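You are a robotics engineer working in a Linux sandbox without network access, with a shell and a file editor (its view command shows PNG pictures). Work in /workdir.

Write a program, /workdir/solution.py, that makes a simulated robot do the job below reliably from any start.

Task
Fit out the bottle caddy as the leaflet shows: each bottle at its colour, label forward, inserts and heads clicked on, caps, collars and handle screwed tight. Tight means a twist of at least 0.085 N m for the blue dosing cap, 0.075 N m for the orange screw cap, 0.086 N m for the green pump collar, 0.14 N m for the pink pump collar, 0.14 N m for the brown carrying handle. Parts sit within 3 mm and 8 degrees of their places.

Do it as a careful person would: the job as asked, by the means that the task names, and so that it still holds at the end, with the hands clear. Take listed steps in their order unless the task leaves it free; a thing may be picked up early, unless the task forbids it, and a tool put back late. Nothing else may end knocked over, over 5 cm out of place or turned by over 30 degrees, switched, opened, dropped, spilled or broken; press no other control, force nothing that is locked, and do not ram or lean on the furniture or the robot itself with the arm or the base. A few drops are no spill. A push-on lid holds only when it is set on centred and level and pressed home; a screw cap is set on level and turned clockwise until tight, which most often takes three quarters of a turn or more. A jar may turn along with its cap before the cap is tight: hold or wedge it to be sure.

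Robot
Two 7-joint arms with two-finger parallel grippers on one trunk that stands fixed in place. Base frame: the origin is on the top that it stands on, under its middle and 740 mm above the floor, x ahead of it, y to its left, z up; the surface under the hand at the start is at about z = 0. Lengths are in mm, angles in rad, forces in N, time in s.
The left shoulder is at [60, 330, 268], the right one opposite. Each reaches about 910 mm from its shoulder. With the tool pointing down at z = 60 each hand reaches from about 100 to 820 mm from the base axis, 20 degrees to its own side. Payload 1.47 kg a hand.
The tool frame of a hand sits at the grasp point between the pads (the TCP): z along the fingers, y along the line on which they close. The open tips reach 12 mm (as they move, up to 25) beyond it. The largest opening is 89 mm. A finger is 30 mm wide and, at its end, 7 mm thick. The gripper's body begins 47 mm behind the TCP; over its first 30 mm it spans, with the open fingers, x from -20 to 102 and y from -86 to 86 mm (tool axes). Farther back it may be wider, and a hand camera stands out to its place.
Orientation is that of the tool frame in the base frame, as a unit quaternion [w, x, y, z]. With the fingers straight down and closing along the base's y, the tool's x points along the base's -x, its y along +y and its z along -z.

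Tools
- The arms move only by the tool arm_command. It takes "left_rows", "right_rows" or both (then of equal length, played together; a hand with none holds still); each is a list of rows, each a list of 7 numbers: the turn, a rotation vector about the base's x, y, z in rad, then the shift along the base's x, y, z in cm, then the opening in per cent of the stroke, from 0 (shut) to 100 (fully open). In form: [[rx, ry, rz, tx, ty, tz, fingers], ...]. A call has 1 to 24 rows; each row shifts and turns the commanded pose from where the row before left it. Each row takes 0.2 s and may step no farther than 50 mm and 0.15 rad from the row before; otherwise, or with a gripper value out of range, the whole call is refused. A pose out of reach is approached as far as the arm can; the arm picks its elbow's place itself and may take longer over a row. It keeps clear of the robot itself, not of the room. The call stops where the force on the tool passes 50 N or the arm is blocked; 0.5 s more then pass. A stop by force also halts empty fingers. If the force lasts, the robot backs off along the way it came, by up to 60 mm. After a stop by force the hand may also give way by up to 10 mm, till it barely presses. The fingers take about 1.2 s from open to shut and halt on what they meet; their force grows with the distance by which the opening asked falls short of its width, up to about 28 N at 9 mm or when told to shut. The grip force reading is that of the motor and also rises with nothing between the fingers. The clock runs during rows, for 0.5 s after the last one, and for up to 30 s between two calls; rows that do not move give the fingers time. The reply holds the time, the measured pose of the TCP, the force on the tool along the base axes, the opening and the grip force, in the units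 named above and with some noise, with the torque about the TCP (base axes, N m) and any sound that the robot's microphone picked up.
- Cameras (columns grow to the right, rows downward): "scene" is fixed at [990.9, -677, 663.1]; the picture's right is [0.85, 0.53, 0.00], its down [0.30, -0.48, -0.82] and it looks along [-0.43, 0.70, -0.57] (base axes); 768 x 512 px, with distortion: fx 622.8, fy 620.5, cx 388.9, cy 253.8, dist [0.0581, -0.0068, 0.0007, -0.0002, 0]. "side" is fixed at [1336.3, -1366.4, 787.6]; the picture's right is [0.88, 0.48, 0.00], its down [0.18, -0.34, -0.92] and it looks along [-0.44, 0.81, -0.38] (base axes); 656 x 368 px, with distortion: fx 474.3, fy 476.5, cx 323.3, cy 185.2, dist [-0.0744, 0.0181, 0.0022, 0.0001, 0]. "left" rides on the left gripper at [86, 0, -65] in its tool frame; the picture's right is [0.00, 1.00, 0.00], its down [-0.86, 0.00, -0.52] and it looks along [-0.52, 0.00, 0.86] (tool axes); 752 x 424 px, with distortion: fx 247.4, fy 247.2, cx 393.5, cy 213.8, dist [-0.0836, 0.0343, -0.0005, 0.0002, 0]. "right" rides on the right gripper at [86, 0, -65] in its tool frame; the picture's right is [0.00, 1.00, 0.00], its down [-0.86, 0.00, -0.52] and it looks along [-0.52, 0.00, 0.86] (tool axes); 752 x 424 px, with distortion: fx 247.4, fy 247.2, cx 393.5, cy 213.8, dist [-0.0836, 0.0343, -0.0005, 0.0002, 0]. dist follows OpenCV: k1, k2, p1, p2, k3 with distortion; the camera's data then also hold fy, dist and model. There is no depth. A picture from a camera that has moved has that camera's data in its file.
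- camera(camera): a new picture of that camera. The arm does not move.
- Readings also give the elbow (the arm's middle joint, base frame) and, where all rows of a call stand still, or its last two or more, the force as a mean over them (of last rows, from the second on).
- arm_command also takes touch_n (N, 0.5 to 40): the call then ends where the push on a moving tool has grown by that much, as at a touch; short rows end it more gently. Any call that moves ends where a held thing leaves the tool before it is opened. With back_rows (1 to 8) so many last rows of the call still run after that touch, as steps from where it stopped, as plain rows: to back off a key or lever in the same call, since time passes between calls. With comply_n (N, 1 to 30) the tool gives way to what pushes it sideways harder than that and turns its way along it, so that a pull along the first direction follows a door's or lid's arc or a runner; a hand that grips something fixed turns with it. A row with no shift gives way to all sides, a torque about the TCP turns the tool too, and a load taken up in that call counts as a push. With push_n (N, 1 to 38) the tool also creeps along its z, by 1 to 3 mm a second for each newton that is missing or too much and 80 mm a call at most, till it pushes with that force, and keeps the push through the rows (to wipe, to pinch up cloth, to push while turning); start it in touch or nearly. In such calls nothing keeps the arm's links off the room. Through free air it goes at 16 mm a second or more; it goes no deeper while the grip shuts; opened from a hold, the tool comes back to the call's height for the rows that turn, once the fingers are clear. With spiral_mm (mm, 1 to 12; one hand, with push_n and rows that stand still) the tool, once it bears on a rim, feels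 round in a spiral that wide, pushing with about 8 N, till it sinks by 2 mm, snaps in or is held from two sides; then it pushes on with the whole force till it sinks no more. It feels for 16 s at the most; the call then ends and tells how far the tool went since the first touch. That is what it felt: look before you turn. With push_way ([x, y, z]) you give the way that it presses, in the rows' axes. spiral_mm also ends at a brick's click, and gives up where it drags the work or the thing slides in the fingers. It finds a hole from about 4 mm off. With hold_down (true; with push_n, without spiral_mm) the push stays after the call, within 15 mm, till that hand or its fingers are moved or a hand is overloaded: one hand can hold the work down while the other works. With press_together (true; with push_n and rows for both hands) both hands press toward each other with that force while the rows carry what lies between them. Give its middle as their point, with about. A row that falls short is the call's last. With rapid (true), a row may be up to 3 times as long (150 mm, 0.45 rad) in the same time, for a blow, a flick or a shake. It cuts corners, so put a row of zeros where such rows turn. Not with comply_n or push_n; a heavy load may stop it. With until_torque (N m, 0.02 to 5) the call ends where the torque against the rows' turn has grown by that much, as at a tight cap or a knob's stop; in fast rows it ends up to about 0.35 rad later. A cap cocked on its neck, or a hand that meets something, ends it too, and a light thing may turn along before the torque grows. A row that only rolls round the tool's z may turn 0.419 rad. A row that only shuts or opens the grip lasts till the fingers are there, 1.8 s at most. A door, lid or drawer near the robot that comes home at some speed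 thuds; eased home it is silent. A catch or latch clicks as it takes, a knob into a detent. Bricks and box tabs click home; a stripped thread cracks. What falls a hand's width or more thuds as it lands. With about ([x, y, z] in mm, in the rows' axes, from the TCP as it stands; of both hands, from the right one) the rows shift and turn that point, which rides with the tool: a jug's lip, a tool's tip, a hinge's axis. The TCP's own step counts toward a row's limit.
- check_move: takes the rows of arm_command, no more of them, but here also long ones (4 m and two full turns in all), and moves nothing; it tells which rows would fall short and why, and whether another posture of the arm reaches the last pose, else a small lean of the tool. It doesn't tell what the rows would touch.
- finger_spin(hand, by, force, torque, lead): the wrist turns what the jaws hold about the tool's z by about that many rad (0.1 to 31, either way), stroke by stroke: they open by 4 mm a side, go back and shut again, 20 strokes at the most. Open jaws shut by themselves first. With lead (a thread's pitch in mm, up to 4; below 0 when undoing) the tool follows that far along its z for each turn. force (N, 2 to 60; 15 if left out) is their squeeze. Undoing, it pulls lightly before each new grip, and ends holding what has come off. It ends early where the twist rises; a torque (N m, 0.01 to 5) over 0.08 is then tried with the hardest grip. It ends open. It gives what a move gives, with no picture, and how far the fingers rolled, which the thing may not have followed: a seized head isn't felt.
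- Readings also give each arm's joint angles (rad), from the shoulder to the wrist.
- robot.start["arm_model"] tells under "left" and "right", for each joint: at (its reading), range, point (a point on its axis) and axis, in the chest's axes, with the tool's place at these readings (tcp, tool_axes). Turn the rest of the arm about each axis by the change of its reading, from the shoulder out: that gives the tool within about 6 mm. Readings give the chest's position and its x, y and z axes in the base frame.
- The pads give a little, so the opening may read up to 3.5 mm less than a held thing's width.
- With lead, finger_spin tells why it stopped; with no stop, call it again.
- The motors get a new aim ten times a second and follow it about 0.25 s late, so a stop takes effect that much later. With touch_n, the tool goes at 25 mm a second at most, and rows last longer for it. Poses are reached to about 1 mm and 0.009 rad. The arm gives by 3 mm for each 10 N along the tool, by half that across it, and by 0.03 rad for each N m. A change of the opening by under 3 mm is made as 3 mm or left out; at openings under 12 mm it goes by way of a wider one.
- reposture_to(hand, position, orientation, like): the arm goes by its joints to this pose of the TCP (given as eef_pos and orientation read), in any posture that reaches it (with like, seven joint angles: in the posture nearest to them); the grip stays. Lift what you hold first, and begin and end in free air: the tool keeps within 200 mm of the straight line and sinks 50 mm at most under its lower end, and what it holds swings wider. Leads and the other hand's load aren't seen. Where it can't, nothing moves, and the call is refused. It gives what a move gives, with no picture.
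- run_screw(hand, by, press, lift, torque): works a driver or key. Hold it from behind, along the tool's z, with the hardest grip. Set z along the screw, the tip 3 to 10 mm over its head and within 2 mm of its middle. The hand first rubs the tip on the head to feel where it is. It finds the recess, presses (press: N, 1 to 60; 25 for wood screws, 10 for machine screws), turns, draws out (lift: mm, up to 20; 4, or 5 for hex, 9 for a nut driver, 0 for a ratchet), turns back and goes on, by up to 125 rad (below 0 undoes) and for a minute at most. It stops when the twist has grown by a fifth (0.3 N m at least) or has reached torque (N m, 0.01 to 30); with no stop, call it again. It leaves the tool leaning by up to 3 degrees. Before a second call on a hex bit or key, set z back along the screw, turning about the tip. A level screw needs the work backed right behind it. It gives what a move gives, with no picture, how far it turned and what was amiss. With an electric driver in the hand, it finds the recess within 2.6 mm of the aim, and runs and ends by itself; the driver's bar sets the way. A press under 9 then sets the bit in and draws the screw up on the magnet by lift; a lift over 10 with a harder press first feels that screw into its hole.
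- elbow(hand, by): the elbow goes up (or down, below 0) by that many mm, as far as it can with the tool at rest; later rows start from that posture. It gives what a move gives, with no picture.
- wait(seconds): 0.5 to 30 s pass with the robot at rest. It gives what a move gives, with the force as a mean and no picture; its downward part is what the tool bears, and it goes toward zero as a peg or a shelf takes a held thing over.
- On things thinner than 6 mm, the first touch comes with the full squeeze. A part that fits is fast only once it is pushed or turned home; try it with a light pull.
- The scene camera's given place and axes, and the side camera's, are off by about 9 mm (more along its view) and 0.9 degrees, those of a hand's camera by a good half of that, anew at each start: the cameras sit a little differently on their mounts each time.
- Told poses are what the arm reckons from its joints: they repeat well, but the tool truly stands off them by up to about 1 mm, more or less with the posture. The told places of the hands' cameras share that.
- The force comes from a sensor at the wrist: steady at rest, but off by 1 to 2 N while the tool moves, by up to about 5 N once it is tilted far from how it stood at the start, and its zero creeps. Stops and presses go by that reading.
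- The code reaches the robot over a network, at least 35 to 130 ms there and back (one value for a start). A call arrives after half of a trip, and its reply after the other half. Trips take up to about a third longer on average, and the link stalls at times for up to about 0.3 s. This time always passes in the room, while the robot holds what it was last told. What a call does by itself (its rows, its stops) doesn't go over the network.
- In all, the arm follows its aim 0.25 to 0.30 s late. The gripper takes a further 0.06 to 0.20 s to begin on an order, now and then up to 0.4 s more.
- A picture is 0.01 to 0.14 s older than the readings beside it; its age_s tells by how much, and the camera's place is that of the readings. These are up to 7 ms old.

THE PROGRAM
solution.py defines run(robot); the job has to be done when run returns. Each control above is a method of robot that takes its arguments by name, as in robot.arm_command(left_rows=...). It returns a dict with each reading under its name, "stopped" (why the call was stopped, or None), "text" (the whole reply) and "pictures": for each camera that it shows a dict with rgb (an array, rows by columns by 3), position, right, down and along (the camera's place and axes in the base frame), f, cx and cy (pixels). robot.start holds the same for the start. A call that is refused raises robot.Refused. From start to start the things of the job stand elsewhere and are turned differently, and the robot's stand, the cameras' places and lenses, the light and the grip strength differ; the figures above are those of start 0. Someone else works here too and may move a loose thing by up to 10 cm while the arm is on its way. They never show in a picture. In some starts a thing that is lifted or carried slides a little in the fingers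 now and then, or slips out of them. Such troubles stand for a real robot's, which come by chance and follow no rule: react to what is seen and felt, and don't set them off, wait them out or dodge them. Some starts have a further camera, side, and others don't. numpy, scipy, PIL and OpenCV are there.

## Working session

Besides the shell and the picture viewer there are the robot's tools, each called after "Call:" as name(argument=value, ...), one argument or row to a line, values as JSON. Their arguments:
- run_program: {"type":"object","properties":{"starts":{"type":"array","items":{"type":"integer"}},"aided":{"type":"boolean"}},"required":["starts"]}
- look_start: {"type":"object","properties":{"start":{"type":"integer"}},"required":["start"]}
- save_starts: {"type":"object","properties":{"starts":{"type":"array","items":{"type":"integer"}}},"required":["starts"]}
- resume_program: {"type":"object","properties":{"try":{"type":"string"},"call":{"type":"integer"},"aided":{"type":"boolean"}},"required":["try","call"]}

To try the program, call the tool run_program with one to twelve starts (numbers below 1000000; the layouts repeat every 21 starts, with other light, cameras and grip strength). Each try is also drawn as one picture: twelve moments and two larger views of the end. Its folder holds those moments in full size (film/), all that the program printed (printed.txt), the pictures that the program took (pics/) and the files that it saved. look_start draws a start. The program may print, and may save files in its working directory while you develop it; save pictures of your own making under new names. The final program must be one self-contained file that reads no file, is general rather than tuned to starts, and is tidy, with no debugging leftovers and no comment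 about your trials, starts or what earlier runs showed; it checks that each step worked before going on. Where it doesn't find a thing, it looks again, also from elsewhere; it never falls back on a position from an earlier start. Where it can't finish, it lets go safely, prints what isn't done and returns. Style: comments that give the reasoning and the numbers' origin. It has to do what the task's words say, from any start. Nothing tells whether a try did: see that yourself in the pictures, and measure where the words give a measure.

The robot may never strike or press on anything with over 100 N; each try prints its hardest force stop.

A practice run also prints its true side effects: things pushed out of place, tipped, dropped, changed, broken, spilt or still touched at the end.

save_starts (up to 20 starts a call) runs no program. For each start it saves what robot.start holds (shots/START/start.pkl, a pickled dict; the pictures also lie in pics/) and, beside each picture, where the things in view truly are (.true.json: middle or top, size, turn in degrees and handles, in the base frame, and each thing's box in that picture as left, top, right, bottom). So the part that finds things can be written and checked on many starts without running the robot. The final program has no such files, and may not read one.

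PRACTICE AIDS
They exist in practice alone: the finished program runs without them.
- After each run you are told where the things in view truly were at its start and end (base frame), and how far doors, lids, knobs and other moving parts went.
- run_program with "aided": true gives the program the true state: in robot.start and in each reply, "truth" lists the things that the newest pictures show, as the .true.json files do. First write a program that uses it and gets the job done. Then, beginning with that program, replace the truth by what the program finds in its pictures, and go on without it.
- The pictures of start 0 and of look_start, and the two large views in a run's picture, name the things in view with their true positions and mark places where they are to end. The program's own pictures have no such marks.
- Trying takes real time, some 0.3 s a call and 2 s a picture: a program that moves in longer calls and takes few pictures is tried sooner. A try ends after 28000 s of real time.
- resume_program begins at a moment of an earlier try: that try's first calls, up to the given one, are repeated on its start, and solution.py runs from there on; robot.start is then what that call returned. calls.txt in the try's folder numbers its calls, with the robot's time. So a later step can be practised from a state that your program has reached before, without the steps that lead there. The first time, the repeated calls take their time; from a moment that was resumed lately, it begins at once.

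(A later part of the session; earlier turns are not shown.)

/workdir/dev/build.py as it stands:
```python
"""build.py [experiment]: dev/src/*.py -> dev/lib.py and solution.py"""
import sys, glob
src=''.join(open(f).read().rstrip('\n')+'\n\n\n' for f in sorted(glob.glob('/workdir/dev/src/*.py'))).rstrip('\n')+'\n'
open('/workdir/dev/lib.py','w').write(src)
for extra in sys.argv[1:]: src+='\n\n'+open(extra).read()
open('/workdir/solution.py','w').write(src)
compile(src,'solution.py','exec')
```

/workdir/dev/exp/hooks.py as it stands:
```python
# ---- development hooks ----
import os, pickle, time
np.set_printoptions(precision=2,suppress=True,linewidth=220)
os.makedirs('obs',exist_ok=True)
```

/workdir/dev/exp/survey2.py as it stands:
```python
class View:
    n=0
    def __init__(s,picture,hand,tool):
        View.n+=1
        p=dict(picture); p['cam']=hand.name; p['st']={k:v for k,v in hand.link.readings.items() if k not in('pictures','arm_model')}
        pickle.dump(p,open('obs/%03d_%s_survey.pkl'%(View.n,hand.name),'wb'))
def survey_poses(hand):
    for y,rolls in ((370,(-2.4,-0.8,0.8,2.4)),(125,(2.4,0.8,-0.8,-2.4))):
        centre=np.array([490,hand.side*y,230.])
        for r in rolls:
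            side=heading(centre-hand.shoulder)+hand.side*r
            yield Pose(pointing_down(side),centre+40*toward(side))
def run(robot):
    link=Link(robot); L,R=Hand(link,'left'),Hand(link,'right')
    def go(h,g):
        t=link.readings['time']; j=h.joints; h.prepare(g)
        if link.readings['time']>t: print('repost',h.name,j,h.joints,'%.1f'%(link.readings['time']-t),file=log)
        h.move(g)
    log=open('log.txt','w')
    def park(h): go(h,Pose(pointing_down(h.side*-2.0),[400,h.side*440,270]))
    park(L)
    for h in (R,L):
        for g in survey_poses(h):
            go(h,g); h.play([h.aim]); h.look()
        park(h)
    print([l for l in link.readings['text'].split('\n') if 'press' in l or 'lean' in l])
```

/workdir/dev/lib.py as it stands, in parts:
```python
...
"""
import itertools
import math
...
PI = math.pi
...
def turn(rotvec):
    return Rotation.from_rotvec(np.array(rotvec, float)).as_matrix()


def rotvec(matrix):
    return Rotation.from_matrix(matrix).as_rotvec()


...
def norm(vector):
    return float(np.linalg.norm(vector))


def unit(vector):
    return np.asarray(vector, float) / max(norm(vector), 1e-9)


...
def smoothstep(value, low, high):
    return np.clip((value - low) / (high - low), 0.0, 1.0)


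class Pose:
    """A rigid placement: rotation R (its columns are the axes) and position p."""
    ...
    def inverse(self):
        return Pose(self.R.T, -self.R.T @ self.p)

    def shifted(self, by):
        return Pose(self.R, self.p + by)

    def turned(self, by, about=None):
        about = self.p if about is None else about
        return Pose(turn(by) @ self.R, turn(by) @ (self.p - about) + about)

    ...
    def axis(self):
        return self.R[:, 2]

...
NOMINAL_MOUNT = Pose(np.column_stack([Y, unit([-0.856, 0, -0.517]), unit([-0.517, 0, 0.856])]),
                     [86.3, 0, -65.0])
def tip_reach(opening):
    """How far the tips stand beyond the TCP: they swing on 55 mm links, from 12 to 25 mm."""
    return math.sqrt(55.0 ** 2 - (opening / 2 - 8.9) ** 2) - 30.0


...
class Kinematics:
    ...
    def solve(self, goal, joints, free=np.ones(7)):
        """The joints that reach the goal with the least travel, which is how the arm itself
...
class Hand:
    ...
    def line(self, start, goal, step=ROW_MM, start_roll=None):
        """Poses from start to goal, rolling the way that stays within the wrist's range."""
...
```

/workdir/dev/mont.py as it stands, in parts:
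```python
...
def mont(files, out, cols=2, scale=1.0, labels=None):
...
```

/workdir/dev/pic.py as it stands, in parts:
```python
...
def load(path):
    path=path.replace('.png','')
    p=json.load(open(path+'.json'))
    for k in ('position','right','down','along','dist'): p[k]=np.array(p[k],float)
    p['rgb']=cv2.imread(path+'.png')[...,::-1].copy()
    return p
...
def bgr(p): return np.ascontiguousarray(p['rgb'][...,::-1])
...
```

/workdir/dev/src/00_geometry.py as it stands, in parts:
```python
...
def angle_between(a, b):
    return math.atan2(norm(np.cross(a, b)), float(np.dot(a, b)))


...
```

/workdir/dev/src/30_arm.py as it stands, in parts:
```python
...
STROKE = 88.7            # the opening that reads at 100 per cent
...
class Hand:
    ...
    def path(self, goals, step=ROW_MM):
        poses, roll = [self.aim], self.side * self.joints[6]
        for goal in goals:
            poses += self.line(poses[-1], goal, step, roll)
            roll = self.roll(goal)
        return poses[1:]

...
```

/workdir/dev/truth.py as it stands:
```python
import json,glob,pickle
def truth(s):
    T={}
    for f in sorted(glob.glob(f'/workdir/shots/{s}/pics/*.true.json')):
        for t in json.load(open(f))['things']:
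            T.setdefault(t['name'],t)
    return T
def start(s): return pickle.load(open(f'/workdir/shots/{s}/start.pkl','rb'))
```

View /workdir/view/a.png

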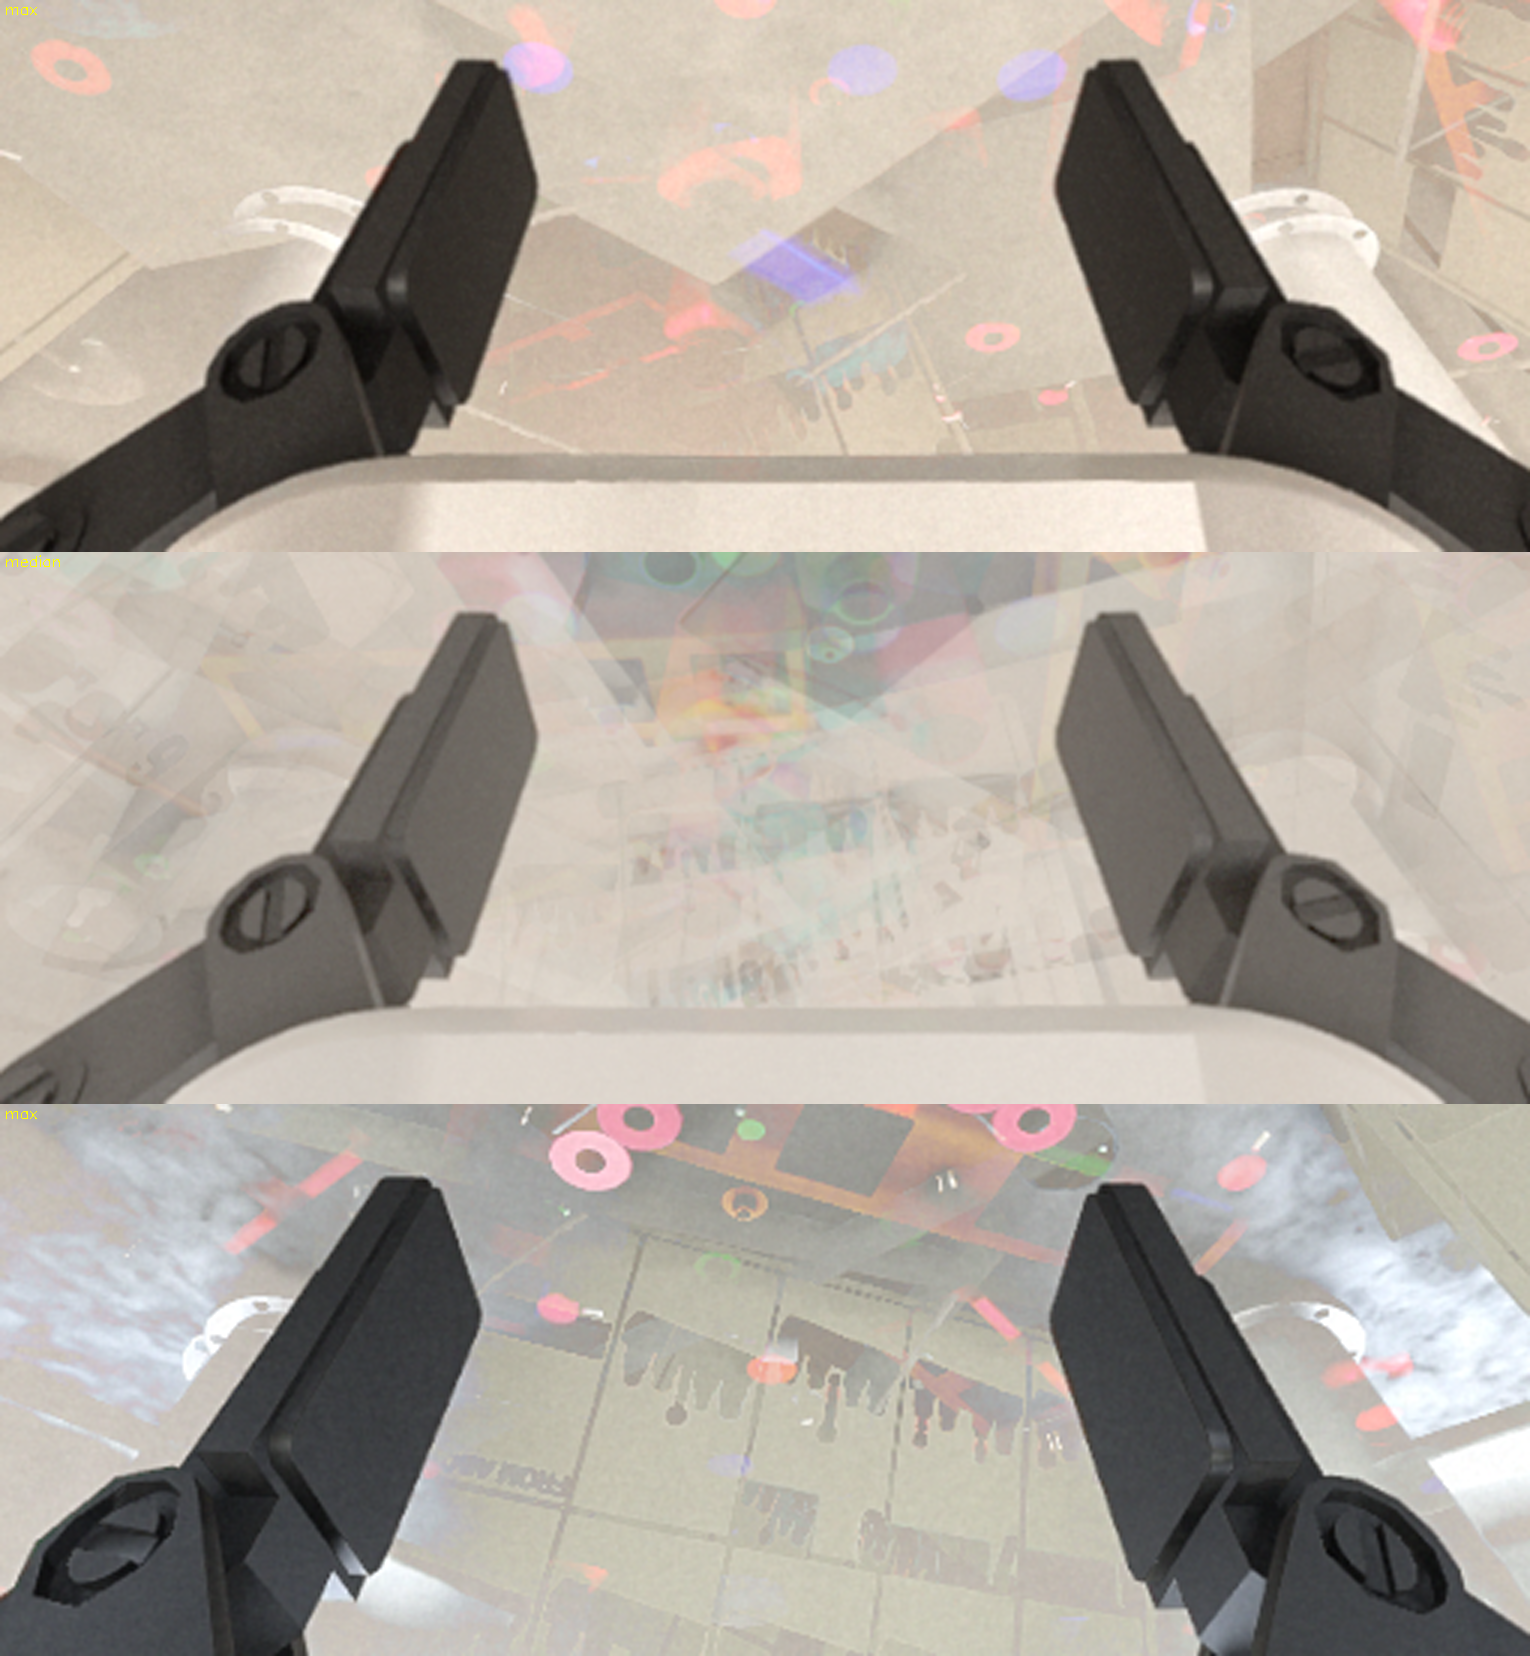

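```bash
cd /workdir; cat > dev/data.py <<'E'
import glob,pickle
def survey(s):
    fs=sorted(glob.glob(f'/workdir/runs/019_start{s}/obs/*_survey.pkl')) or sorted(glob.glob(f'/workdir/runs/020_start{s}/obs/*_survey.pkl'))
    return [pickle.load(open(f,'rb')) for f in fs]
E
python - <<'E'
import sys; sys.path.insert(0,'/workdir/dev')
from pic import *; from mont import mont; from data import survey
ims=[];lab=[]
for s in range(1,11):
    o=survey(s); ims+=[bgr(o[5]),bgr(o[13])]; lab+=[s,s]
mont(ims,'view/a.png',4,0.6,labels=lab)
E
```

```text
(no output)
```

View /workdir/view/a.png

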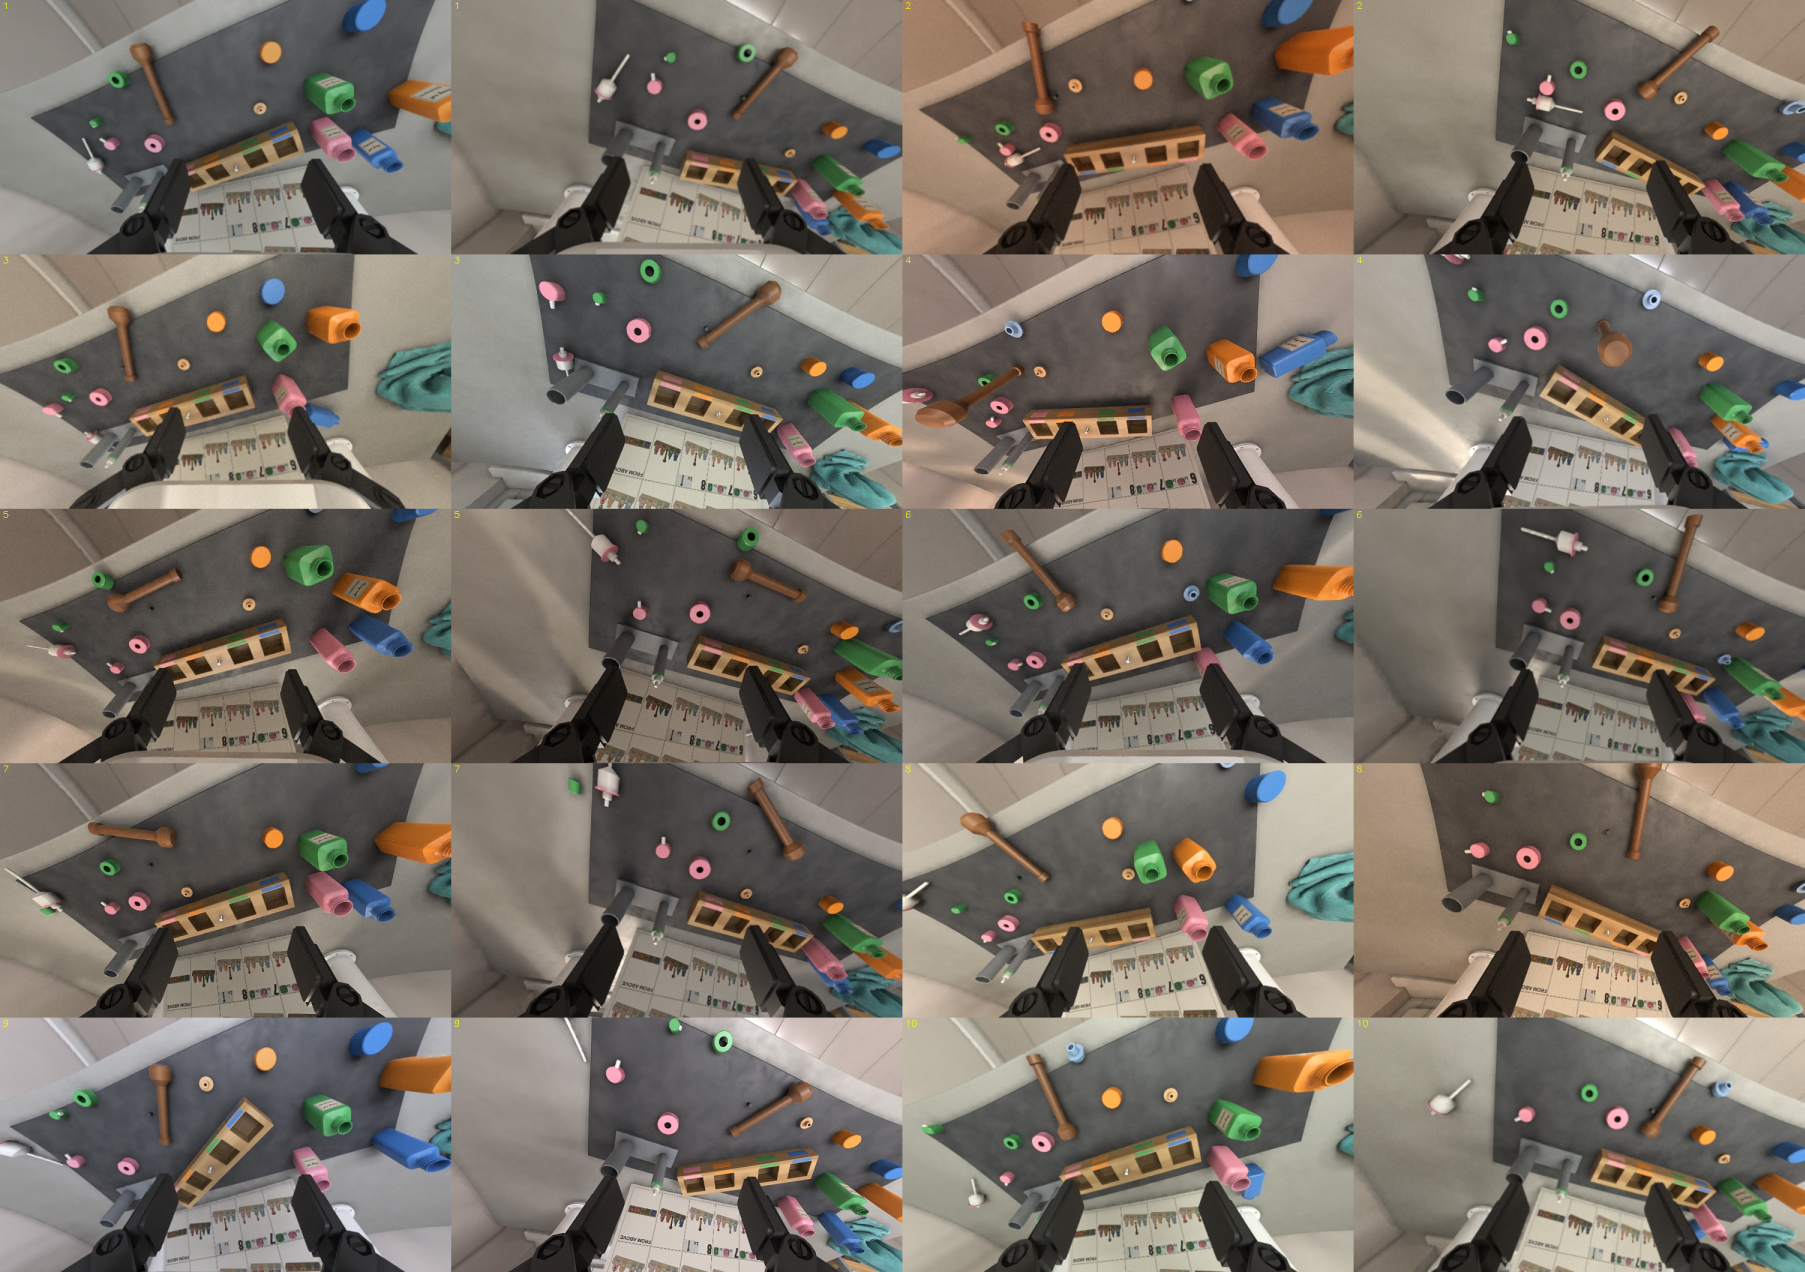

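```bash
cd /workdir; cat > dev/src/10_shapes.py <<'E'
# ---------------------------------------------------------------------------------------------
# Shapes
# ---------------------------------------------------------------------------------------------

# Colour families. WARM is orange, wood and brown alike; HOLE is only darker than its rim.
BLUE, GREEN, PINK, WARM, WHITE, GREY, HOLE = range(7)


class Piece:
    """A convex solid of one colour, with points along its edges."""

    def __init__(self, corners, colour):
        hull = ConvexHull(np.array(corners, float))
        self.colour, self.corners = colour, hull.points[hull.vertices]
        self.planes = np.unique(hull.equations.round(6), axis=0)
        rows = []
        for face, neighbours in enumerate(hull.neighbors):
            for k, other in enumerate(neighbours):
                normals = hull.equations[[face, other], :3]
                if other > face and norm(normals[0] - normals[1]) > 1e-5:
                    a, b = hull.points[np.delete(hull.simplices[face], k)]
                    count = math.ceil(norm(b - a) / 6)
                    rows += [[*(a + (b - a) * (i + 0.5) / count), *unit(b - a), *normals.ravel(),
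                              norm(b - a) / count, colour] for i in range(count)]
        self.edges = np.array(rows)    # point, direction, both faces' normals, length, colour

    def distance(self, points):
        return (points @ self.planes[:, :3].T + self.planes[:, 3]).max(axis=1)


class Shape:
    """A union of pieces. A part's origin is the middle of its foot; z runs up, x to its front."""

    def __init__(self, *pieces):
        self.pieces = pieces
        self.corners = np.vstack([piece.corners for piece in pieces])
        self.edges = np.vstack([piece.edges for piece in pieces])
        self.low, self.high = self.corners.min(axis=0), self.corners.max(axis=0)
        self.height = self.high[2]
        self.middle = np.array([0, 0, (self.low[2] + self.high[2]) / 2])
        self.radius = np.linalg.norm(self.corners - self.middle, axis=1).max()

    def distance(self, points):
        """About how far the points lie outside; negative inside."""
        return np.min([piece.distance(points) for piece in self.pieces], axis=0)

    def lattice(self, step, margin=0.0):
        """Points of a lattice in the shape, or within the margin of it."""
        counts = np.ceil((self.high - self.low + 2 * margin) / step).astype(int)
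        points = (np.indices(counts).reshape(3, -1).T - (counts - 1) / 2) * step + (self.low + self.high) / 2
        return points[self.distance(points) < margin]

    def cast(self, eye, rays):
        """How far along each ray the shape is met (inf if never), and its colour there."""
        depth, colour = np.full(len(rays), np.inf), np.full(len(rays), -1)
        near = np.flatnonzero(np.linalg.norm(np.cross(rays, self.middle - eye), axis=1) < self.radius)
        for piece in self.pieces if len(near) else ():
            slope = rays[near] @ piece.planes[:, :3].T
            reach = -(piece.planes[:, :3] @ eye + piece.planes[:, 3]) / np.where(slope == 0, 1e-12, slope)
            enter = np.where(slope < 0, reach, -np.inf).max(axis=1)
            hit = (enter < np.where(slope >= 0, reach, np.inf).min(axis=1)) & (enter > 0) & (enter < depth[near])
            depth[near[hit]], colour[near[hit]] = enter[hit], piece.colour
        return depth, colour


def ring(diameter, z, side=0.0):
    """A circle; or, given a side, a square of that side with corners rounded to the diameter."""
    angles = (np.arange(24) + 0.5) * PI / 12
    points = np.column_stack([np.cos(angles), np.sin(angles)])
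    points = points * diameter / 2 * 1.005 + np.sign(points) * max(0.0, side - diameter) / 2
    return np.column_stack([points, np.full(24, z)])


def lathe(colour, *profile):
    """A piece from its (diameter, height) or (corner diameter, height, side) sections."""
    return Piece(np.vstack([ring(*section) for section in profile]), colour)


def block(colour, xs, ys, zs):
    return Piece(list(itertools.product(xs, ys, zs)), colour)


def patch(colour, outline, facing):
    """A label, tag or opening: a very flat pyramid, so that only its border is an edge."""
    outline = np.array(outline, float) + 0.05 * facing
    return Piece(np.vstack([outline, outline.mean(axis=0) + 0.1 * facing]), colour)


def rectangle(colour, xs, ys, zs, facing):
    return patch(colour, list(itertools.product(xs, ys, zs)), facing)


def nozzle(diameter, z, start, end):
    return Piece(np.vstack([ring(diameter, x) @ turn(Y * PI / 2).T + z * Z for x in (start, end)]), WHITE)


# The parts' sizes were measured in the hand cameras' pictures and between the fingers.
def bottle_shape(colour, bore):
    return Shape(lathe(colour, (17, 0, 44), (17, 76, 44), (17, 84, bore + 3)),
                 lathe(colour, (bore + 4, 84), (bore + 4, 98), (bore + 3, 100)),
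                 patch(HOLE, ring(bore, 100), Z),
                 rectangle(WHITE, [22], (-14, 14), (30, 70), X))


def insert_shape(colour, bore, height, base, tip):
    return Shape(lathe(colour, (bore - 0.4, 0), (bore - 0.4, 8)),
                 lathe(colour, (bore + 4.5, 8), (bore + 4.5, 10)),
                 lathe(colour, (base, 10), (tip, height)))


def cap_shape(colour, diameter, height):
    return Shape(lathe(colour, (diameter, 0), (diameter, height)))


def collar_shape(colour, diameter):
    return Shape(lathe(colour, (diameter, 0), (diameter, 18)), patch(HOLE, ring(14, 18), Z))


def pump_shape(colour, bore):
    return Shape(lathe(WHITE, (4.5, 0), (4.5, 58)),
                 lathe(WHITE, (7, 58), (bore - 1, 66), (bore - 1, 88)),
                 lathe(colour, (bore + 5, 88), (bore + 5, 90)),
                 lathe(WHITE, (13, 90), (13, 100)),
                 lathe(WHITE, (6, 100), (6, 110)))


def head_shape(colour, diameter, spout):
    return Shape(lathe(colour, (diameter, 0), (diameter, 18)), nozzle(6, 12, diameter / 2 - 1, diameter / 2 + spout))


HANDLE = Shape(lathe(WARM, (22, 0), (22, 10), (16, 14)), lathe(WARM, (16, 14), (16, 118)),
               lathe(WARM, (16, 118), (34, 130), (34, 146), (24, 152)))

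# The caddy's pockets: colour and place along it. Its origin lies on the board, x toward the tags.
POCKETS = {BLUE: -120.0, GREEN: -50.0, WARM: 50.0, PINK: 120.0}
CADDY_TOP, POCKET_FLOOR, STUD_TOP = 36.0, 8.0, 50.0
CADDY = Shape(block(WARM, (-35, 35), (-155, 155), (0, CADDY_TOP)),
              lathe(WHITE, (6, CADDY_TOP), (6, STUD_TOP)),
              *[piece for colour, y in POCKETS.items() for piece in (
                  rectangle(HOLE, (-23, 23), (y - 23, y + 23), [CADDY_TOP], Z),
                  rectangle(colour, (25, 33), (y - 20, y + 20), [CADDY_TOP], Z),
                  rectangle(colour, [35], (y - 20, y + 20), (12, 30), X))])
BOARD_TOP = 8.0
BOARD = Shape(block(GREY, (-160, 160), (-390, 390), (0, BOARD_TOP)))


@functools.cache
def gripper_shape(opening):
    """The gripper in its tool frame at an opening (in whole mm), as the cameras show it."""
    half, tip = opening / 2, tip_reach(opening)
    elbow_y, elbow_z = np.interp(opening, [0, 44, 89], [49, 67, 86]), np.interp(opening, [0, 44, 89], [-40, -50, -66])
    pieces = [block(GREY, (-20, 30), (-52, 52), (-62, -47)), block(GREY, (-38, 38), (-52, 52), (-150, -62)),
              block(GREY, (-58, -35), (-16, 16), (-118, -78))]
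    for side in (-1, 1):
        link = [(half + 5, tip - 40), (half + 15, tip - 39), (elbow_y, elbow_z), (elbow_y, elbow_z - 12), (30, -70), (20, -47)]
        pieces += [block(GREY, (-15, 15), (side * half, side * (half + 7)), (tip - 10, tip)),
                   block(GREY, (-15, 15), (side * half, side * (half + 10)), (tip - 41, tip - 9)),
                   Piece([(x, side * y, z) for x in (-19, 19) for y, z in link], GREY)]
    return Shape(*pieces)


class Thing:
    """A shape at a pose."""

    def __init__(self, name, shape, pose=None):
        self.name, self.shape, self.pose = name, shape, pose

    @property
    def middle(self):
        return self.pose(self.shape.middle)
E
cat > dev/src/20_vision.py <<'E'
# ---------------------------------------------------------------------------------------------
# Seeing
# ---------------------------------------------------------------------------------------------

# Hue (degrees, with half width) and the saturation at which each colour family sets in.
HUES = {BLUE: (215, 25, 0.12), GREEN: (128, 26, 0.14), PINK: (341, 24, 0.12), WARM: (28, 20, 0.2)}


def families(colours):
    """For white-balanced colours, how well (0 to 1) each fits each family, along a new last axis."""
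    hsv = cv2.cvtColor(np.ascontiguousarray(colours, np.float32).reshape(-1, 1, 3), cv2.COLOR_RGB2HSV)
    hue, saturation, value = np.moveaxis(hsv.reshape(colours.shape), -1, 0)
    fits = [smoothstep(-np.abs((hue - middle + 180) % 360 - 180), -width - 4, -width + 4)
            * smoothstep(saturation, least, least + 0.1) for middle, width, least in HUES.values()]
    plain = smoothstep(-saturation, -0.35, -0.2)
    return np.stack(fits + [plain * smoothstep(value, 0.25, 0.4), plain, np.ones_like(hue)], axis=-1)


class View:
    """A hand camera's picture, with the tool's pose when it was taken."""

    def __init__(self, picture, hand, tool):
        self.hand, self.tool, self.rgb = hand, tool, picture["rgb"]
        self.focal = np.array([picture["f"], picture["fy"]])
        self.centre = np.array([picture["cx"], picture["cy"]])
        self.lens = picture["dist"]
        self.gripper = Thing("gripper", gripper_shape(round(hand.opening)), tool)

    @property
    def pose(self):
        return self.tool @ self.hand.mount

    def project(self, points):
        """Pixels of the points, and whether each lies within the picture."""
        x, y, z = np.moveaxis(self.pose.inverse()(points), -1, 0)
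        ahead = z > 0.45 * np.hypot(x, y)      # farther out the lens model folds back
        x, y = x / np.where(ahead, z, 1e3), y / np.where(ahead, z, 1e3)
        k1, k2, p1, p2, k3 = self.lens
        r2 = x * x + y * y
        radial = 1 + r2 * (k1 + r2 * (k2 + r2 * k3))
        pixels = np.stack([x * radial + 2 * p1 * x * y + p2 * (r2 + 2 * x * x),
                           y * radial + 2 * p2 * x * y + p1 * (r2 + 2 * y * y)], axis=-1) * self.focal + self.centre
        size = np.array(self.rgb.shape[1::-1])
        return pixels, ahead & (pixels > 2).all(axis=-1) & (pixels < size - 3).all(axis=-1)

    def colours(self, pixels):
        channels = [ndimage.map_coordinates(self.rgb[..., k], [pixels[..., 1], pixels[..., 0]], np.float32, 1, "nearest")
                    for k in range(3)]
        return np.stack(channels, axis=-1) * (self.hand.balance / 255)

    def cast(self, points, things):
        """Depth and colour of the first of the things, or the gripper, on the way to each point."""
        eye = self.pose.p
        rays = (points - eye) / np.linalg.norm(points - eye, axis=1, keepdims=True)
        depth, colour = np.full(len(points), np.inf), np.full(len(points), -1)
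        for thing in [self.gripper, *things]:
            reach, shade = thing.shape.cast(thing.pose.inverse()(eye), rays @ thing.pose.R)
            depth, colour = np.minimum(depth, reach), np.where(reach < depth, shade, colour)
        return depth, colour

    def profiles(self, points, along, across, reach):
        """Colours across edges, every half pixel; with the offsets in pixels and the pixels per mm."""
        pixels = self.project(points)[0]
        normal = (self.project(points + 0.1 * along)[0] - pixels) @ [[0, 1], [-1, 0]]
        normal /= np.linalg.norm(normal, axis=1, keepdims=True) + 1e-12
        scale = ((self.project(points + 0.1 * across)[0] - pixels) * normal).sum(axis=1) * 10
        normal, scale = normal * np.sign(scale)[:, None], np.abs(scale)
        steps = 2 * int(np.clip(reach * np.median(scale), 2, 25)) + 4
        offsets = np.arange(-steps, steps + 1) / 2
        return self.colours(pixels[:, None] + offsets[:, None] * normal[:, None]), offsets[4:-4], scale


def strongest(strength, gate, offsets, spread):
    """For each profile the offset of the best edge, near ones preferred, and its clarity (0 to 1)."""
    rows = np.arange(len(strength))
    peaks = np.zeros(strength.shape, bool)
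    peaks[:, 1:-1] = (strength[:, 1:-1] >= strength[:, :-2]) & (strength[:, 1:-1] > strength[:, 2:])
    merit = peaks * gate * np.sqrt(np.abs(strength)) * np.exp(-0.5 * (offsets / spread[:, None]) ** 2)
    best = np.clip(merit.argmax(axis=1), 1, len(offsets) - 2)
    before, peak, after = (strength[rows, best + k] for k in (-1, 0, 1))
    fine = np.clip(0.25 * (after - before) / np.maximum(2 * peak - before - after, 1e-6), -0.25, 0.25)
    return offsets[best] + fine, (peaks * gate)[rows, best] * smoothstep(peak, 0.04, 0.16)


class Edges:
    """A thing's edges as one view should show them, and how far off (mm) the picture has them."""

    def __init__(self, view, thing, others, reach):
        pose, table = thing.pose, thing.shape.edges
        sight = table[:, :3] - pose.inverse()(view.pose.p)
        faces = table[:, 6:9], table[:, 9:12]
        front = [(normal * sight).sum(axis=1) < 0 for normal in faces]
        outline = front[0] != front[1]
        keep = outline | (front[0] & ((faces[0] * faces[1]).sum(axis=1) < 0.5))    # or a sharp crease
        keep[keep] = view.project(pose(table[keep, :3]))[1]
        table, sight, outline = table[keep], sight[keep], outline[keep]
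        across = np.cross(table[:, 3:6], sight)
        seen_length = table[:, 12] * np.linalg.norm(across, axis=1) / np.linalg.norm(sight, axis=1)
        across /= np.linalg.norm(across, axis=1, keepdims=True) + 1e-12
        across *= np.where((across * (table[:, 6:9] + table[:, 9:12])).sum(axis=1) < 0, -1, 1)[:, None]
        points, across, colour = pose(table[:, :3]), across @ pose.R.T, table[:, 13].astype(int)
        # An edge counts where nothing hides it or either of its sides.
        depth, beyond = view.cast(np.vstack([points + across, points - 0.3 * across]), [thing, *others])
        distance = np.linalg.norm(sight, axis=1)
        keep = (depth.reshape(2, -1) > distance - 4).all(axis=0) & (beyond[len(points):] == colour)
        self.points, self.across, self.local = points[keep], across[keep], table[keep]
        self.offset = self.clarity = self.weight = self.error = np.zeros(0)
        if not keep.any():
            return
        colour, outline, beyond = colour[keep], outline[keep], beyond[:len(points)][keep]
        colours, offsets, scale = view.profiles(self.points, self.local[:, 3:6] @ pose.R.T, self.across, reach)
        step = colours[:, 6:-2] - colours[:, 2:-6]
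        strength = np.linalg.norm(step, axis=2) / (0.5 + np.linalg.norm(colours[:, 4:-4], axis=2))
        own = np.take_along_axis(families(colours), colour[:, None, None], axis=2)[..., 0]
        # Inside an edge the colour must be the piece's own. Outside it should be another, unless the
        # thing goes on there; an opening must be darker than its rim.
        distinct = outline & (beyond != colour) & (colour != HOLE)
        gate = own[:, :-8] * np.where((distinct & (colour < WHITE))[:, None], 1 - 0.7 * own[:, 8:], 1.0)
        gate *= np.where((colour == HOLE)[:, None], step.sum(axis=2) > 0, 1.0)
        found, self.clarity = strongest(strength, gate, offsets, np.maximum(0.7 * reach * scale, 1.2))
        self.offset = found / scale
        self.error = np.hypot(0.35 / scale, 0.15)     # a third of a pixel, and the model's own error
        self.weight = seen_length[keep] * np.where(distinct | (colour == HOLE), 1.0, 0.25)
        self.outline, self.distinct = outline, distinct

    def weights(self, reach):
        """Least-squares weights. Neighbours share their errors, so 25 mm of edge count as one
        measurement and a whole view as 12 at most; offsets beyond the reach are outliers."""
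        share = self.weight * self.clarity / max(25.0, self.weight.sum() / 12)
        return share / self.error ** 2 / (1 + (self.offset / np.maximum(0.4 * reach, 1.2 * self.error)) ** 2) ** 2


def slopes(points, across, about):
    """How a shift and a turn about a point move edge points across their edges."""
    return np.hstack([across, np.cross(points - about, across)])


def fit(thing, views, others, leeway, reaches=(5, 3, 2, 1, 1), axes=np.eye(3)):
    """Moves the thing so that its edges meet those in the views. leeway is how far it may be off:
    three shifts and three turns about its middle, along the given axes. Returns the share of its
    visible edges that the pictures bear out."""
    frame = np.kron(np.eye(2), axes)
    prior = frame @ np.diag(1 / np.square(leeway)) @ frame.T
    start, middle = thing.pose, thing.middle
    for reach in reaches:
        moved = np.r_[thing.middle - middle, rotvec(thing.pose.R @ start.R.T)]
        matrix, pull = prior.copy(), -prior @ moved
        for view in views:
            edges = Edges(view, thing, others, reach)
            J = slopes(edges.points, edges.across, thing.middle)
            weighted = J.T * edges.weights(reach)
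            matrix, pull = matrix + weighted @ J, pull + weighted @ edges.offset
        change = np.linalg.solve(matrix, pull)
        thing.pose = thing.pose.turned(change[3:], thing.middle).shifted(change[:3])
    return agreement(thing, views, others)


def agreement(thing, views, others):
    """The share of the thing's visible edges that the pictures show within about a millimetre."""
    found, expected = 0.0, 1e-9
    for view in views:
        edges = Edges(view, thing, others, 1.5)
        weight = edges.weight / edges.error
        found += (weight * edges.clarity * np.exp(-0.5 * edges.offset ** 2 / (0.5 + edges.error ** 2))).sum()
        expected += weight.sum()
    return found / expected
E
sed -i 's/^import itertools$/import functools\nimport itertools/' dev/src/00_geometry.py
cat > dev/off.py <<'E'
"""offline helpers: views from saved pictures"""
import sys; sys.path.insert(0,'/workdir/dev')
import subprocess
from lib import *
import lib, pickle, glob, time
from data import survey
from truth import truth
from mont import mont
np.set_printoptions(precision=2,suppress=True,linewidth=200)
class FakeHand:
    def __init__(s,name): s.name=name; s.mount=NOMINAL_MOUNT; s.balance=np.ones(3); s.opening=88.7; s.side=1 if name=='left' else -1
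def mkview(p,hands):
    h=hands[p['cam']]; h.opening=float(p['st'][h.name+'_opening'])
    axes=np.column_stack([p['right'],p['down'],p['along']])
    tool=Pose(turn(rotvec(axes)),p['position'])@NOMINAL_MOUNT.inverse()
    return View(p,h,tool)
def load_views(s):
    hands={n:FakeHand(n) for n in('left','right')}
    return hands,[mkview(p,hands) for p in survey(s)]
def draw(view,things,box=None,s=4,reach=1.5,gain=1.0):
    im=np.clip(view.rgb*view.hand.balance*gain,0,255).astype(np.uint8)[...,::-1]
    if box is None: box=(0,0,752,424)
    l,t,r,b=box; pad=400
    im=cv2.copyMakeBorder(im,pad,pad,pad,pad,cv2.BORDER_CONSTANT)[t+pad:b+pad,l+pad:r+pad]
    im=cv2.resize(im,None,fx=s,fy=s,interpolation=cv2.INTER_CUBIC)
    for th in things:
        e=Edges(view,th,[o for o in things if o is not th],reach)
        if not len(e.points): continue
        d=e.local[:,3:6]@th.pose.R.T*e.local[:,12:13]*0.3
        A=(view.project(e.points-d)[0]-[l,t]+.5)*s; B=(view.project(e.points+d)[0]-[l,t]+.5)*s
        for a,b_,c,o in zip(A,B,e.clarity,e.offset):
            col=(0,255,255) if c>0.4 and abs(o)<1 else (0,0,255)
            cv2.line(im,tuple((a*16).astype(int)),tuple((b_*16).astype(int)),col,1,cv2.LINE_AA,4)
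    return im
def around(view,thing,others=(),size=240,margin=1.25):
    px,ok=view.project(thing.pose(thing.shape.corners)); c=(px.min(0)+px.max(0))/2; r=int(max(np.ptp(px,axis=0))*margin/2)+3
    r=min(r,300); c=np.clip(c,[-90,-90],[840,510]).astype(int)
    return cv2.resize(draw(view,[thing,*others],(c[0]-r,c[1]-r,c[0]+r,c[1]+r),max(1,round(size/2/r))),(size,size))
E
python dev/build.py dev/exp/hooks.py dev/exp/survey2.py; python -c "
import sys,time; sys.path.insert(0,'dev'); t=time.time()
from off import *
print(time.time()-t, len(CADDY.edges), len(HANDLE.edges), len(bottle_shape(0,25).edges))"
```

```text
0.5587403774261475 904 912 804
```

```bash
cd /workdir; cat > dev/src/22_search.py <<'E'
class Evidence:
    """For each cell of a box, how far the views agree that a colour family shows in its direction.

    Inside a thing all views agree, around it only some, so its shape stands out."""

    CELL = 4.0

    def __init__(self, views, low, high):
        self.low = np.array(low, float)
        self.size = np.ceil((np.array(high) - self.low) / self.CELL).astype(int)
        self.fits = np.zeros((GREY + 1, *self.size), np.float32)
        total = np.full(self.size, 0.15, np.float32)     # what few or far views show counts less
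        layer = np.indices((*self.size[:2], 1)).reshape(3, -1).T * self.CELL + self.low
        for view in views:
            fits, free = view.families(), view.unhidden()
            for k in range(self.size[2]):
                points = layer + k * self.CELL * Z
                pixels, seen = view.project(points)
                columns, rows = np.where(seen[:, None], pixels + 0.5, 0).astype(int).T
                weight = seen * free[rows, columns] / (0.5 + ((points - view.pose.p) ** 2).sum(axis=1) / 300 ** 2)
                self.fits[..., k] += (fits[rows, columns].T * weight).reshape(-1, *self.size[:2])
                total[..., k] += weight.reshape(self.size[:2])
        self.fits /= total

    def cells(self, points):
        return np.clip(np.rint((points - self.low) / self.CELL).astype(int), 0, self.size - 1)

    def explain(self, thing):
        """Wipes out what a thing that has been found accounts for."""
        cells = self.cells(thing.pose(thing.shape.lattice(3, margin=5)))
        self.fits[:GREY, cells[:, 0], cells[:, 1], cells[:, 2]] = 0

    def candidates(self, shape, attitudes, count):
        """The best distinct poses of a shape that rests 0 to 16 mm above the table."""
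        inside, around = shape.lattice(2), shape.lattice(3, margin=9)
        around = around[shape.distance(around) > 4]
        inside, around = (points[np.random.default_rng(0).permutation(len(points))[:150]] for points in (inside, around))
        colours = np.array([piece.colour for piece in shape.pieces])[
            np.argmin([piece.distance(inside) for piece in shape.pieces], axis=0)]
        main = np.bincount(colours).argmax()
        anchor = inside[np.argmin(shape.distance(inside) + 1e3 * (colours != main))]
        seeds = np.argwhere(self.fits[main] > 0.25) * self.CELL + self.low
        found = []
        for R in attitudes:
            lowest = (shape.corners @ R.T)[:, 2].min()
            origins = seeds - R @ anchor
            origins = origins[np.abs(origins[:, 2] + lowest - 8) < 10]
            if len(origins):
                above = around[(around @ R.T)[:, 2] > lowest + 2]
                a, b = (np.moveaxis(self.cells(origins[:, None] + points @ R.T), -1, 0) for points in (inside, above))
                scores = self.fits[colours, a[0], a[1], a[2]].mean(axis=1) - self.fits[main, b[0], b[1], b[2]].mean(axis=1)
                for _ in range(3):
                    best = origins[scores.argmax()]
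                    found.append((scores.max(), Pose(R, best)))
                    scores[np.linalg.norm(origins - best, axis=1) < 25] = -1
        chosen = []
        ends = [shape.middle * 0, shape.middle * 2]
        for score, pose in sorted(found, key=lambda pair: -pair[0]):
            if len(chosen) < count and all(np.abs(pose(ends) - other(ends)).max() > 4 + 0.2 * shape.height
                                           or angle_between(pose.R[:, 0], other.R[:, 0]) > 9 for _, other in chosen):
                chosen.append((score, pose))
        return chosen
E
python - <<'E'
import re
p='/workdir/dev/src/20_vision.py'; s=open(p).read()
s=s.replace('''    def cast(self, points, things):
        """Depth''','''    def families(self):
        """Each pixel's fit to the families, for searching: white means lighter than its surroundings
        here, and grey the board's dark grey."""
        fits = families(self.rgb * (self.hand.balance / 255).astype(np.float32))[..., :GREY + 1]
        value = self.rgb.min(axis=2)
        fits[..., WHITE] *= smoothstep(value / (cv2.medianBlur(value, 61) + 1.0), 1.08, 1.3)
        fits[..., GREY] *= 1 - value / np.percentile(value, 80)
        return fits

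    def unhidden(self):
        """Which pixels the gripper leaves free."""
        mask = np.ones(self.rgb.shape[:2], np.uint8)
        for piece in self.gripper.shape.pieces:
            pixels, seen = self.project(self.tool(piece.edges[:, :3]))
            if seen.any():
                cv2.fillConvexPoly(mask, cv2.convexHull(pixels[seen].astype(np.int32)), 0)
        return cv2.erode(mask, np.ones((9, 9), np.uint8))

    def cast(self, points, things):
        """Depth''')
open(p,'w').write(s)
E
cat > dev/src/24_calibrate.py <<'E'
# Straight stretches of the open fingers' outline as a hand camera sees it, in the tool frame:
# (x, y beyond the pad's face, z from the tip) of both ends, and a direction away from the finger.
FINGER_OUTLINE = np.array([[[-15, 0, -36], [-15, 0, -4], [0, -1, 0]],
                           [[-11, 0, 0], [11, 0, 0], [0, -1, 0]],
                           [[15, 2.5, 0], [15, 5.5, 0], [0, 0, 1]],
                           [[15, 7, -2], [15, 7, -9], [0, 1, 0]],
                           [[15, 8, -15], [15, 8, -34], [0, 1, 0]]], float)


class Fingers:
    """The fingers' outline in a hand's pictures. The brightest value of each pixel over several
    views leaves the black fingers on a light ground."""

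    def __init__(self, views):
        self.view = copy.copy(views[0])
        self.view.rgb, self.view.tool = np.max([view.rgb for view in views], axis=0), Pose()
        shares = np.linspace(0, 1, 6)[:, None]
        rows = np.array([[a + share * (b - a) + [0, STROKE / 2, tip_reach(STROKE)], unit(b - a), away]
                         for a, b, away in FINGER_OUTLINE for share in shares])
        self.points, self.along, self.away = np.moveaxis(np.vstack([rows, rows * [1, -1, 1]]), 1, 0)

    @property
    def across(self):
        across = np.cross(self.along, self.points - self.view.pose.p)
        return across * (np.sign((across * self.away).sum(axis=1)) / np.linalg.norm(across, axis=1))[:, None]

    def rough_shift(self):
        """The shift of the camera, within 15 mm, that lays the outline best on the picture."""
        shifts = (np.indices((21, 21, 21)).reshape(3, -1).T - 10) * 1.5
        outside, inside = (self.view.colours(self.view.project(self.points + way * self.across - shifts[:, None])[0]).sum(axis=2)
                           for way in (1, -1))
        return shifts[((outside - inside) / (outside + inside + 0.1)).mean(axis=1).argmax()]

    def measure(self, reach):
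        """Offsets (mm) of the outline in the picture, and their weights."""
        colours, offsets, scale = self.view.profiles(self.points, self.along, self.across, reach)
        value = colours.mean(axis=2)
        found, clarity = strongest(value[:, 6:-2] - value[:, 2:-6], smoothstep(-value[:, :-8], -0.4, -0.3),
                                   offsets, reach * scale)
        return found / scale, clarity / 6 / 0.1 ** 2 / (1 + (found / scale / (0.4 * reach)) ** 2) ** 2


def balance_white(hand, views):
    """Most of what a camera sees of the table and the board is grey."""
    ground = np.indices((20, 40, 1)).reshape(3, -1).T * 20.0 + [300, -400, 4]
    hand.balance = np.ones(3)
    colours = np.vstack([view.colours(pixels[seen]) for view in views for pixels, seen in [view.project(ground)]])
    hand.balance = np.median(colours.mean(axis=1, keepdims=True) / (colours + 1e-3), axis=0)


def calibrate(views, things, reaches):
    """Fits the cameras' mounts to the fingers, and together with them the things, which lie flat
    at known heights. A mount is told to within about 6 mm and half a degree."""
    hands = list({view.hand.name: view.hand for view in views}.values())
    fingers = [Fingers([view for view in views if view.hand is hand]) for hand in hands]
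    for hand, outline in zip(hands, fingers):
        if hand.mount is NOMINAL_MOUNT:
            hand.mount = NOMINAL_MOUNT.shifted(outline.rough_shift())
    for reach in reaches:
        prior = 1 / np.square([*[6, 6, 6, 0.008, 0.008, 0.008] * len(hands), *[30, 30, 1e-3, 1e-5, 1e-5, 0.3] * len(things)])
        matrix, pull = np.diag(prior), np.zeros(len(prior))

        def add(J, weights, offsets, *blocks):
            columns = np.concatenate([np.arange(6) + 6 * k for k in blocks])
            matrix[np.ix_(columns, columns)] += J.T * weights @ J
            pull[columns] += J.T * weights @ offsets

        for h, (hand, outline) in enumerate(zip(hands, fingers)):
            told = np.r_[NOMINAL_MOUNT.p - hand.mount.p, rotvec(NOMINAL_MOUNT.R @ hand.mount.R.T)]
            pull[6 * h:6 * h + 6] += prior[:6] * told
            offsets, weights = outline.measure(min(reach, 2))
            add(-slopes(outline.points, outline.across, hand.mount.p), weights, offsets, h)
            for view, (t, thing) in itertools.product(views, enumerate(things)):
                if view.hand is hand:
                    edges = Edges(view, thing, [other for other in things if other is not thing], reach)
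                    J = np.hstack([-slopes(view.tool.inverse()(edges.points), edges.across @ view.tool.R, hand.mount.p),
                                   slopes(edges.points, edges.across, thing.middle)])
                    add(J, edges.weights(reach), edges.offset, h, len(hands) + t)
        changes = np.linalg.solve(matrix, pull).reshape(-1, 6)
        for hand, change in zip(hands, changes):
            hand.mount = hand.mount.turned(change[3:]).shifted(change[:3])
        for thing, change in zip(things, changes[len(hands):]):
            thing.pose = thing.pose.turned(change[3:], thing.middle).shifted(change[:3])
E
sed -i 's/^import functools$/import copy\nimport functools/' dev/src/00_geometry.py
python dev/build.py dev/exp/hooks.py dev/exp/survey2.py; cat > /tmp/t1.py <<'E'
import sys; sys.path.insert(0,'/workdir/dev')
from off import *
s=int(sys.argv[1])
hands,views=load_views(s)
t=time.time()
for h in hands.values(): balance_white(h,[v for v in views if v.hand is h])
calibrate(views,[],(2,1,1,0.6))
for h in hands.values(): print(h.name,h.balance,h.mount.p-NOMINAL_MOUNT.p,np.degrees(rotvec(h.mount.R@NOMINAL_MOUNT.R.T)))
print(time.time()-t); t=time.time()
ev=Evidence(views,(190,-500,2),(740,500,126)); print(time.time()-t)
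ims=[]
for k in (3,):
  F=ev.fits
  col=np.array([[255,60,0],[0,255,0],[200,100,255],[0,140,255],[255,255,255]])
  ims.append(np.clip(np.einsum('fxy,fc->xyc',F[:5,:,:,k]**2,col),0,255).astype(np.uint8))
  ims.append(np.clip(np.einsum('fxy,fc->xyc',F[:5,:,:,10:].max(-1)**2,col),0,255).astype(np.uint8))
ims.append(cv2.cvtColor(np.clip(F[5,:,:,1]*400,0,255).astype(np.uint8),8))
ims.append(cv2.cvtColor(np.clip(F[4].max(-1)*255,0,255).astype(np.uint8),8))
mont(ims,'/workdir/view/a.png',2,3,labels=['']*4)
E
python /tmp/t1.py 10
```

```text
left [0.97 0.98 1.04] [-0.29  1.45  5.81] [-0.15  0.1  -0.4 ]
right [0.98 0.98 1.05] [-1.28 -1.31  5.66] [ 0.48 -0.08 -0.08]
0.5065281391143799
4.049424171447754
```

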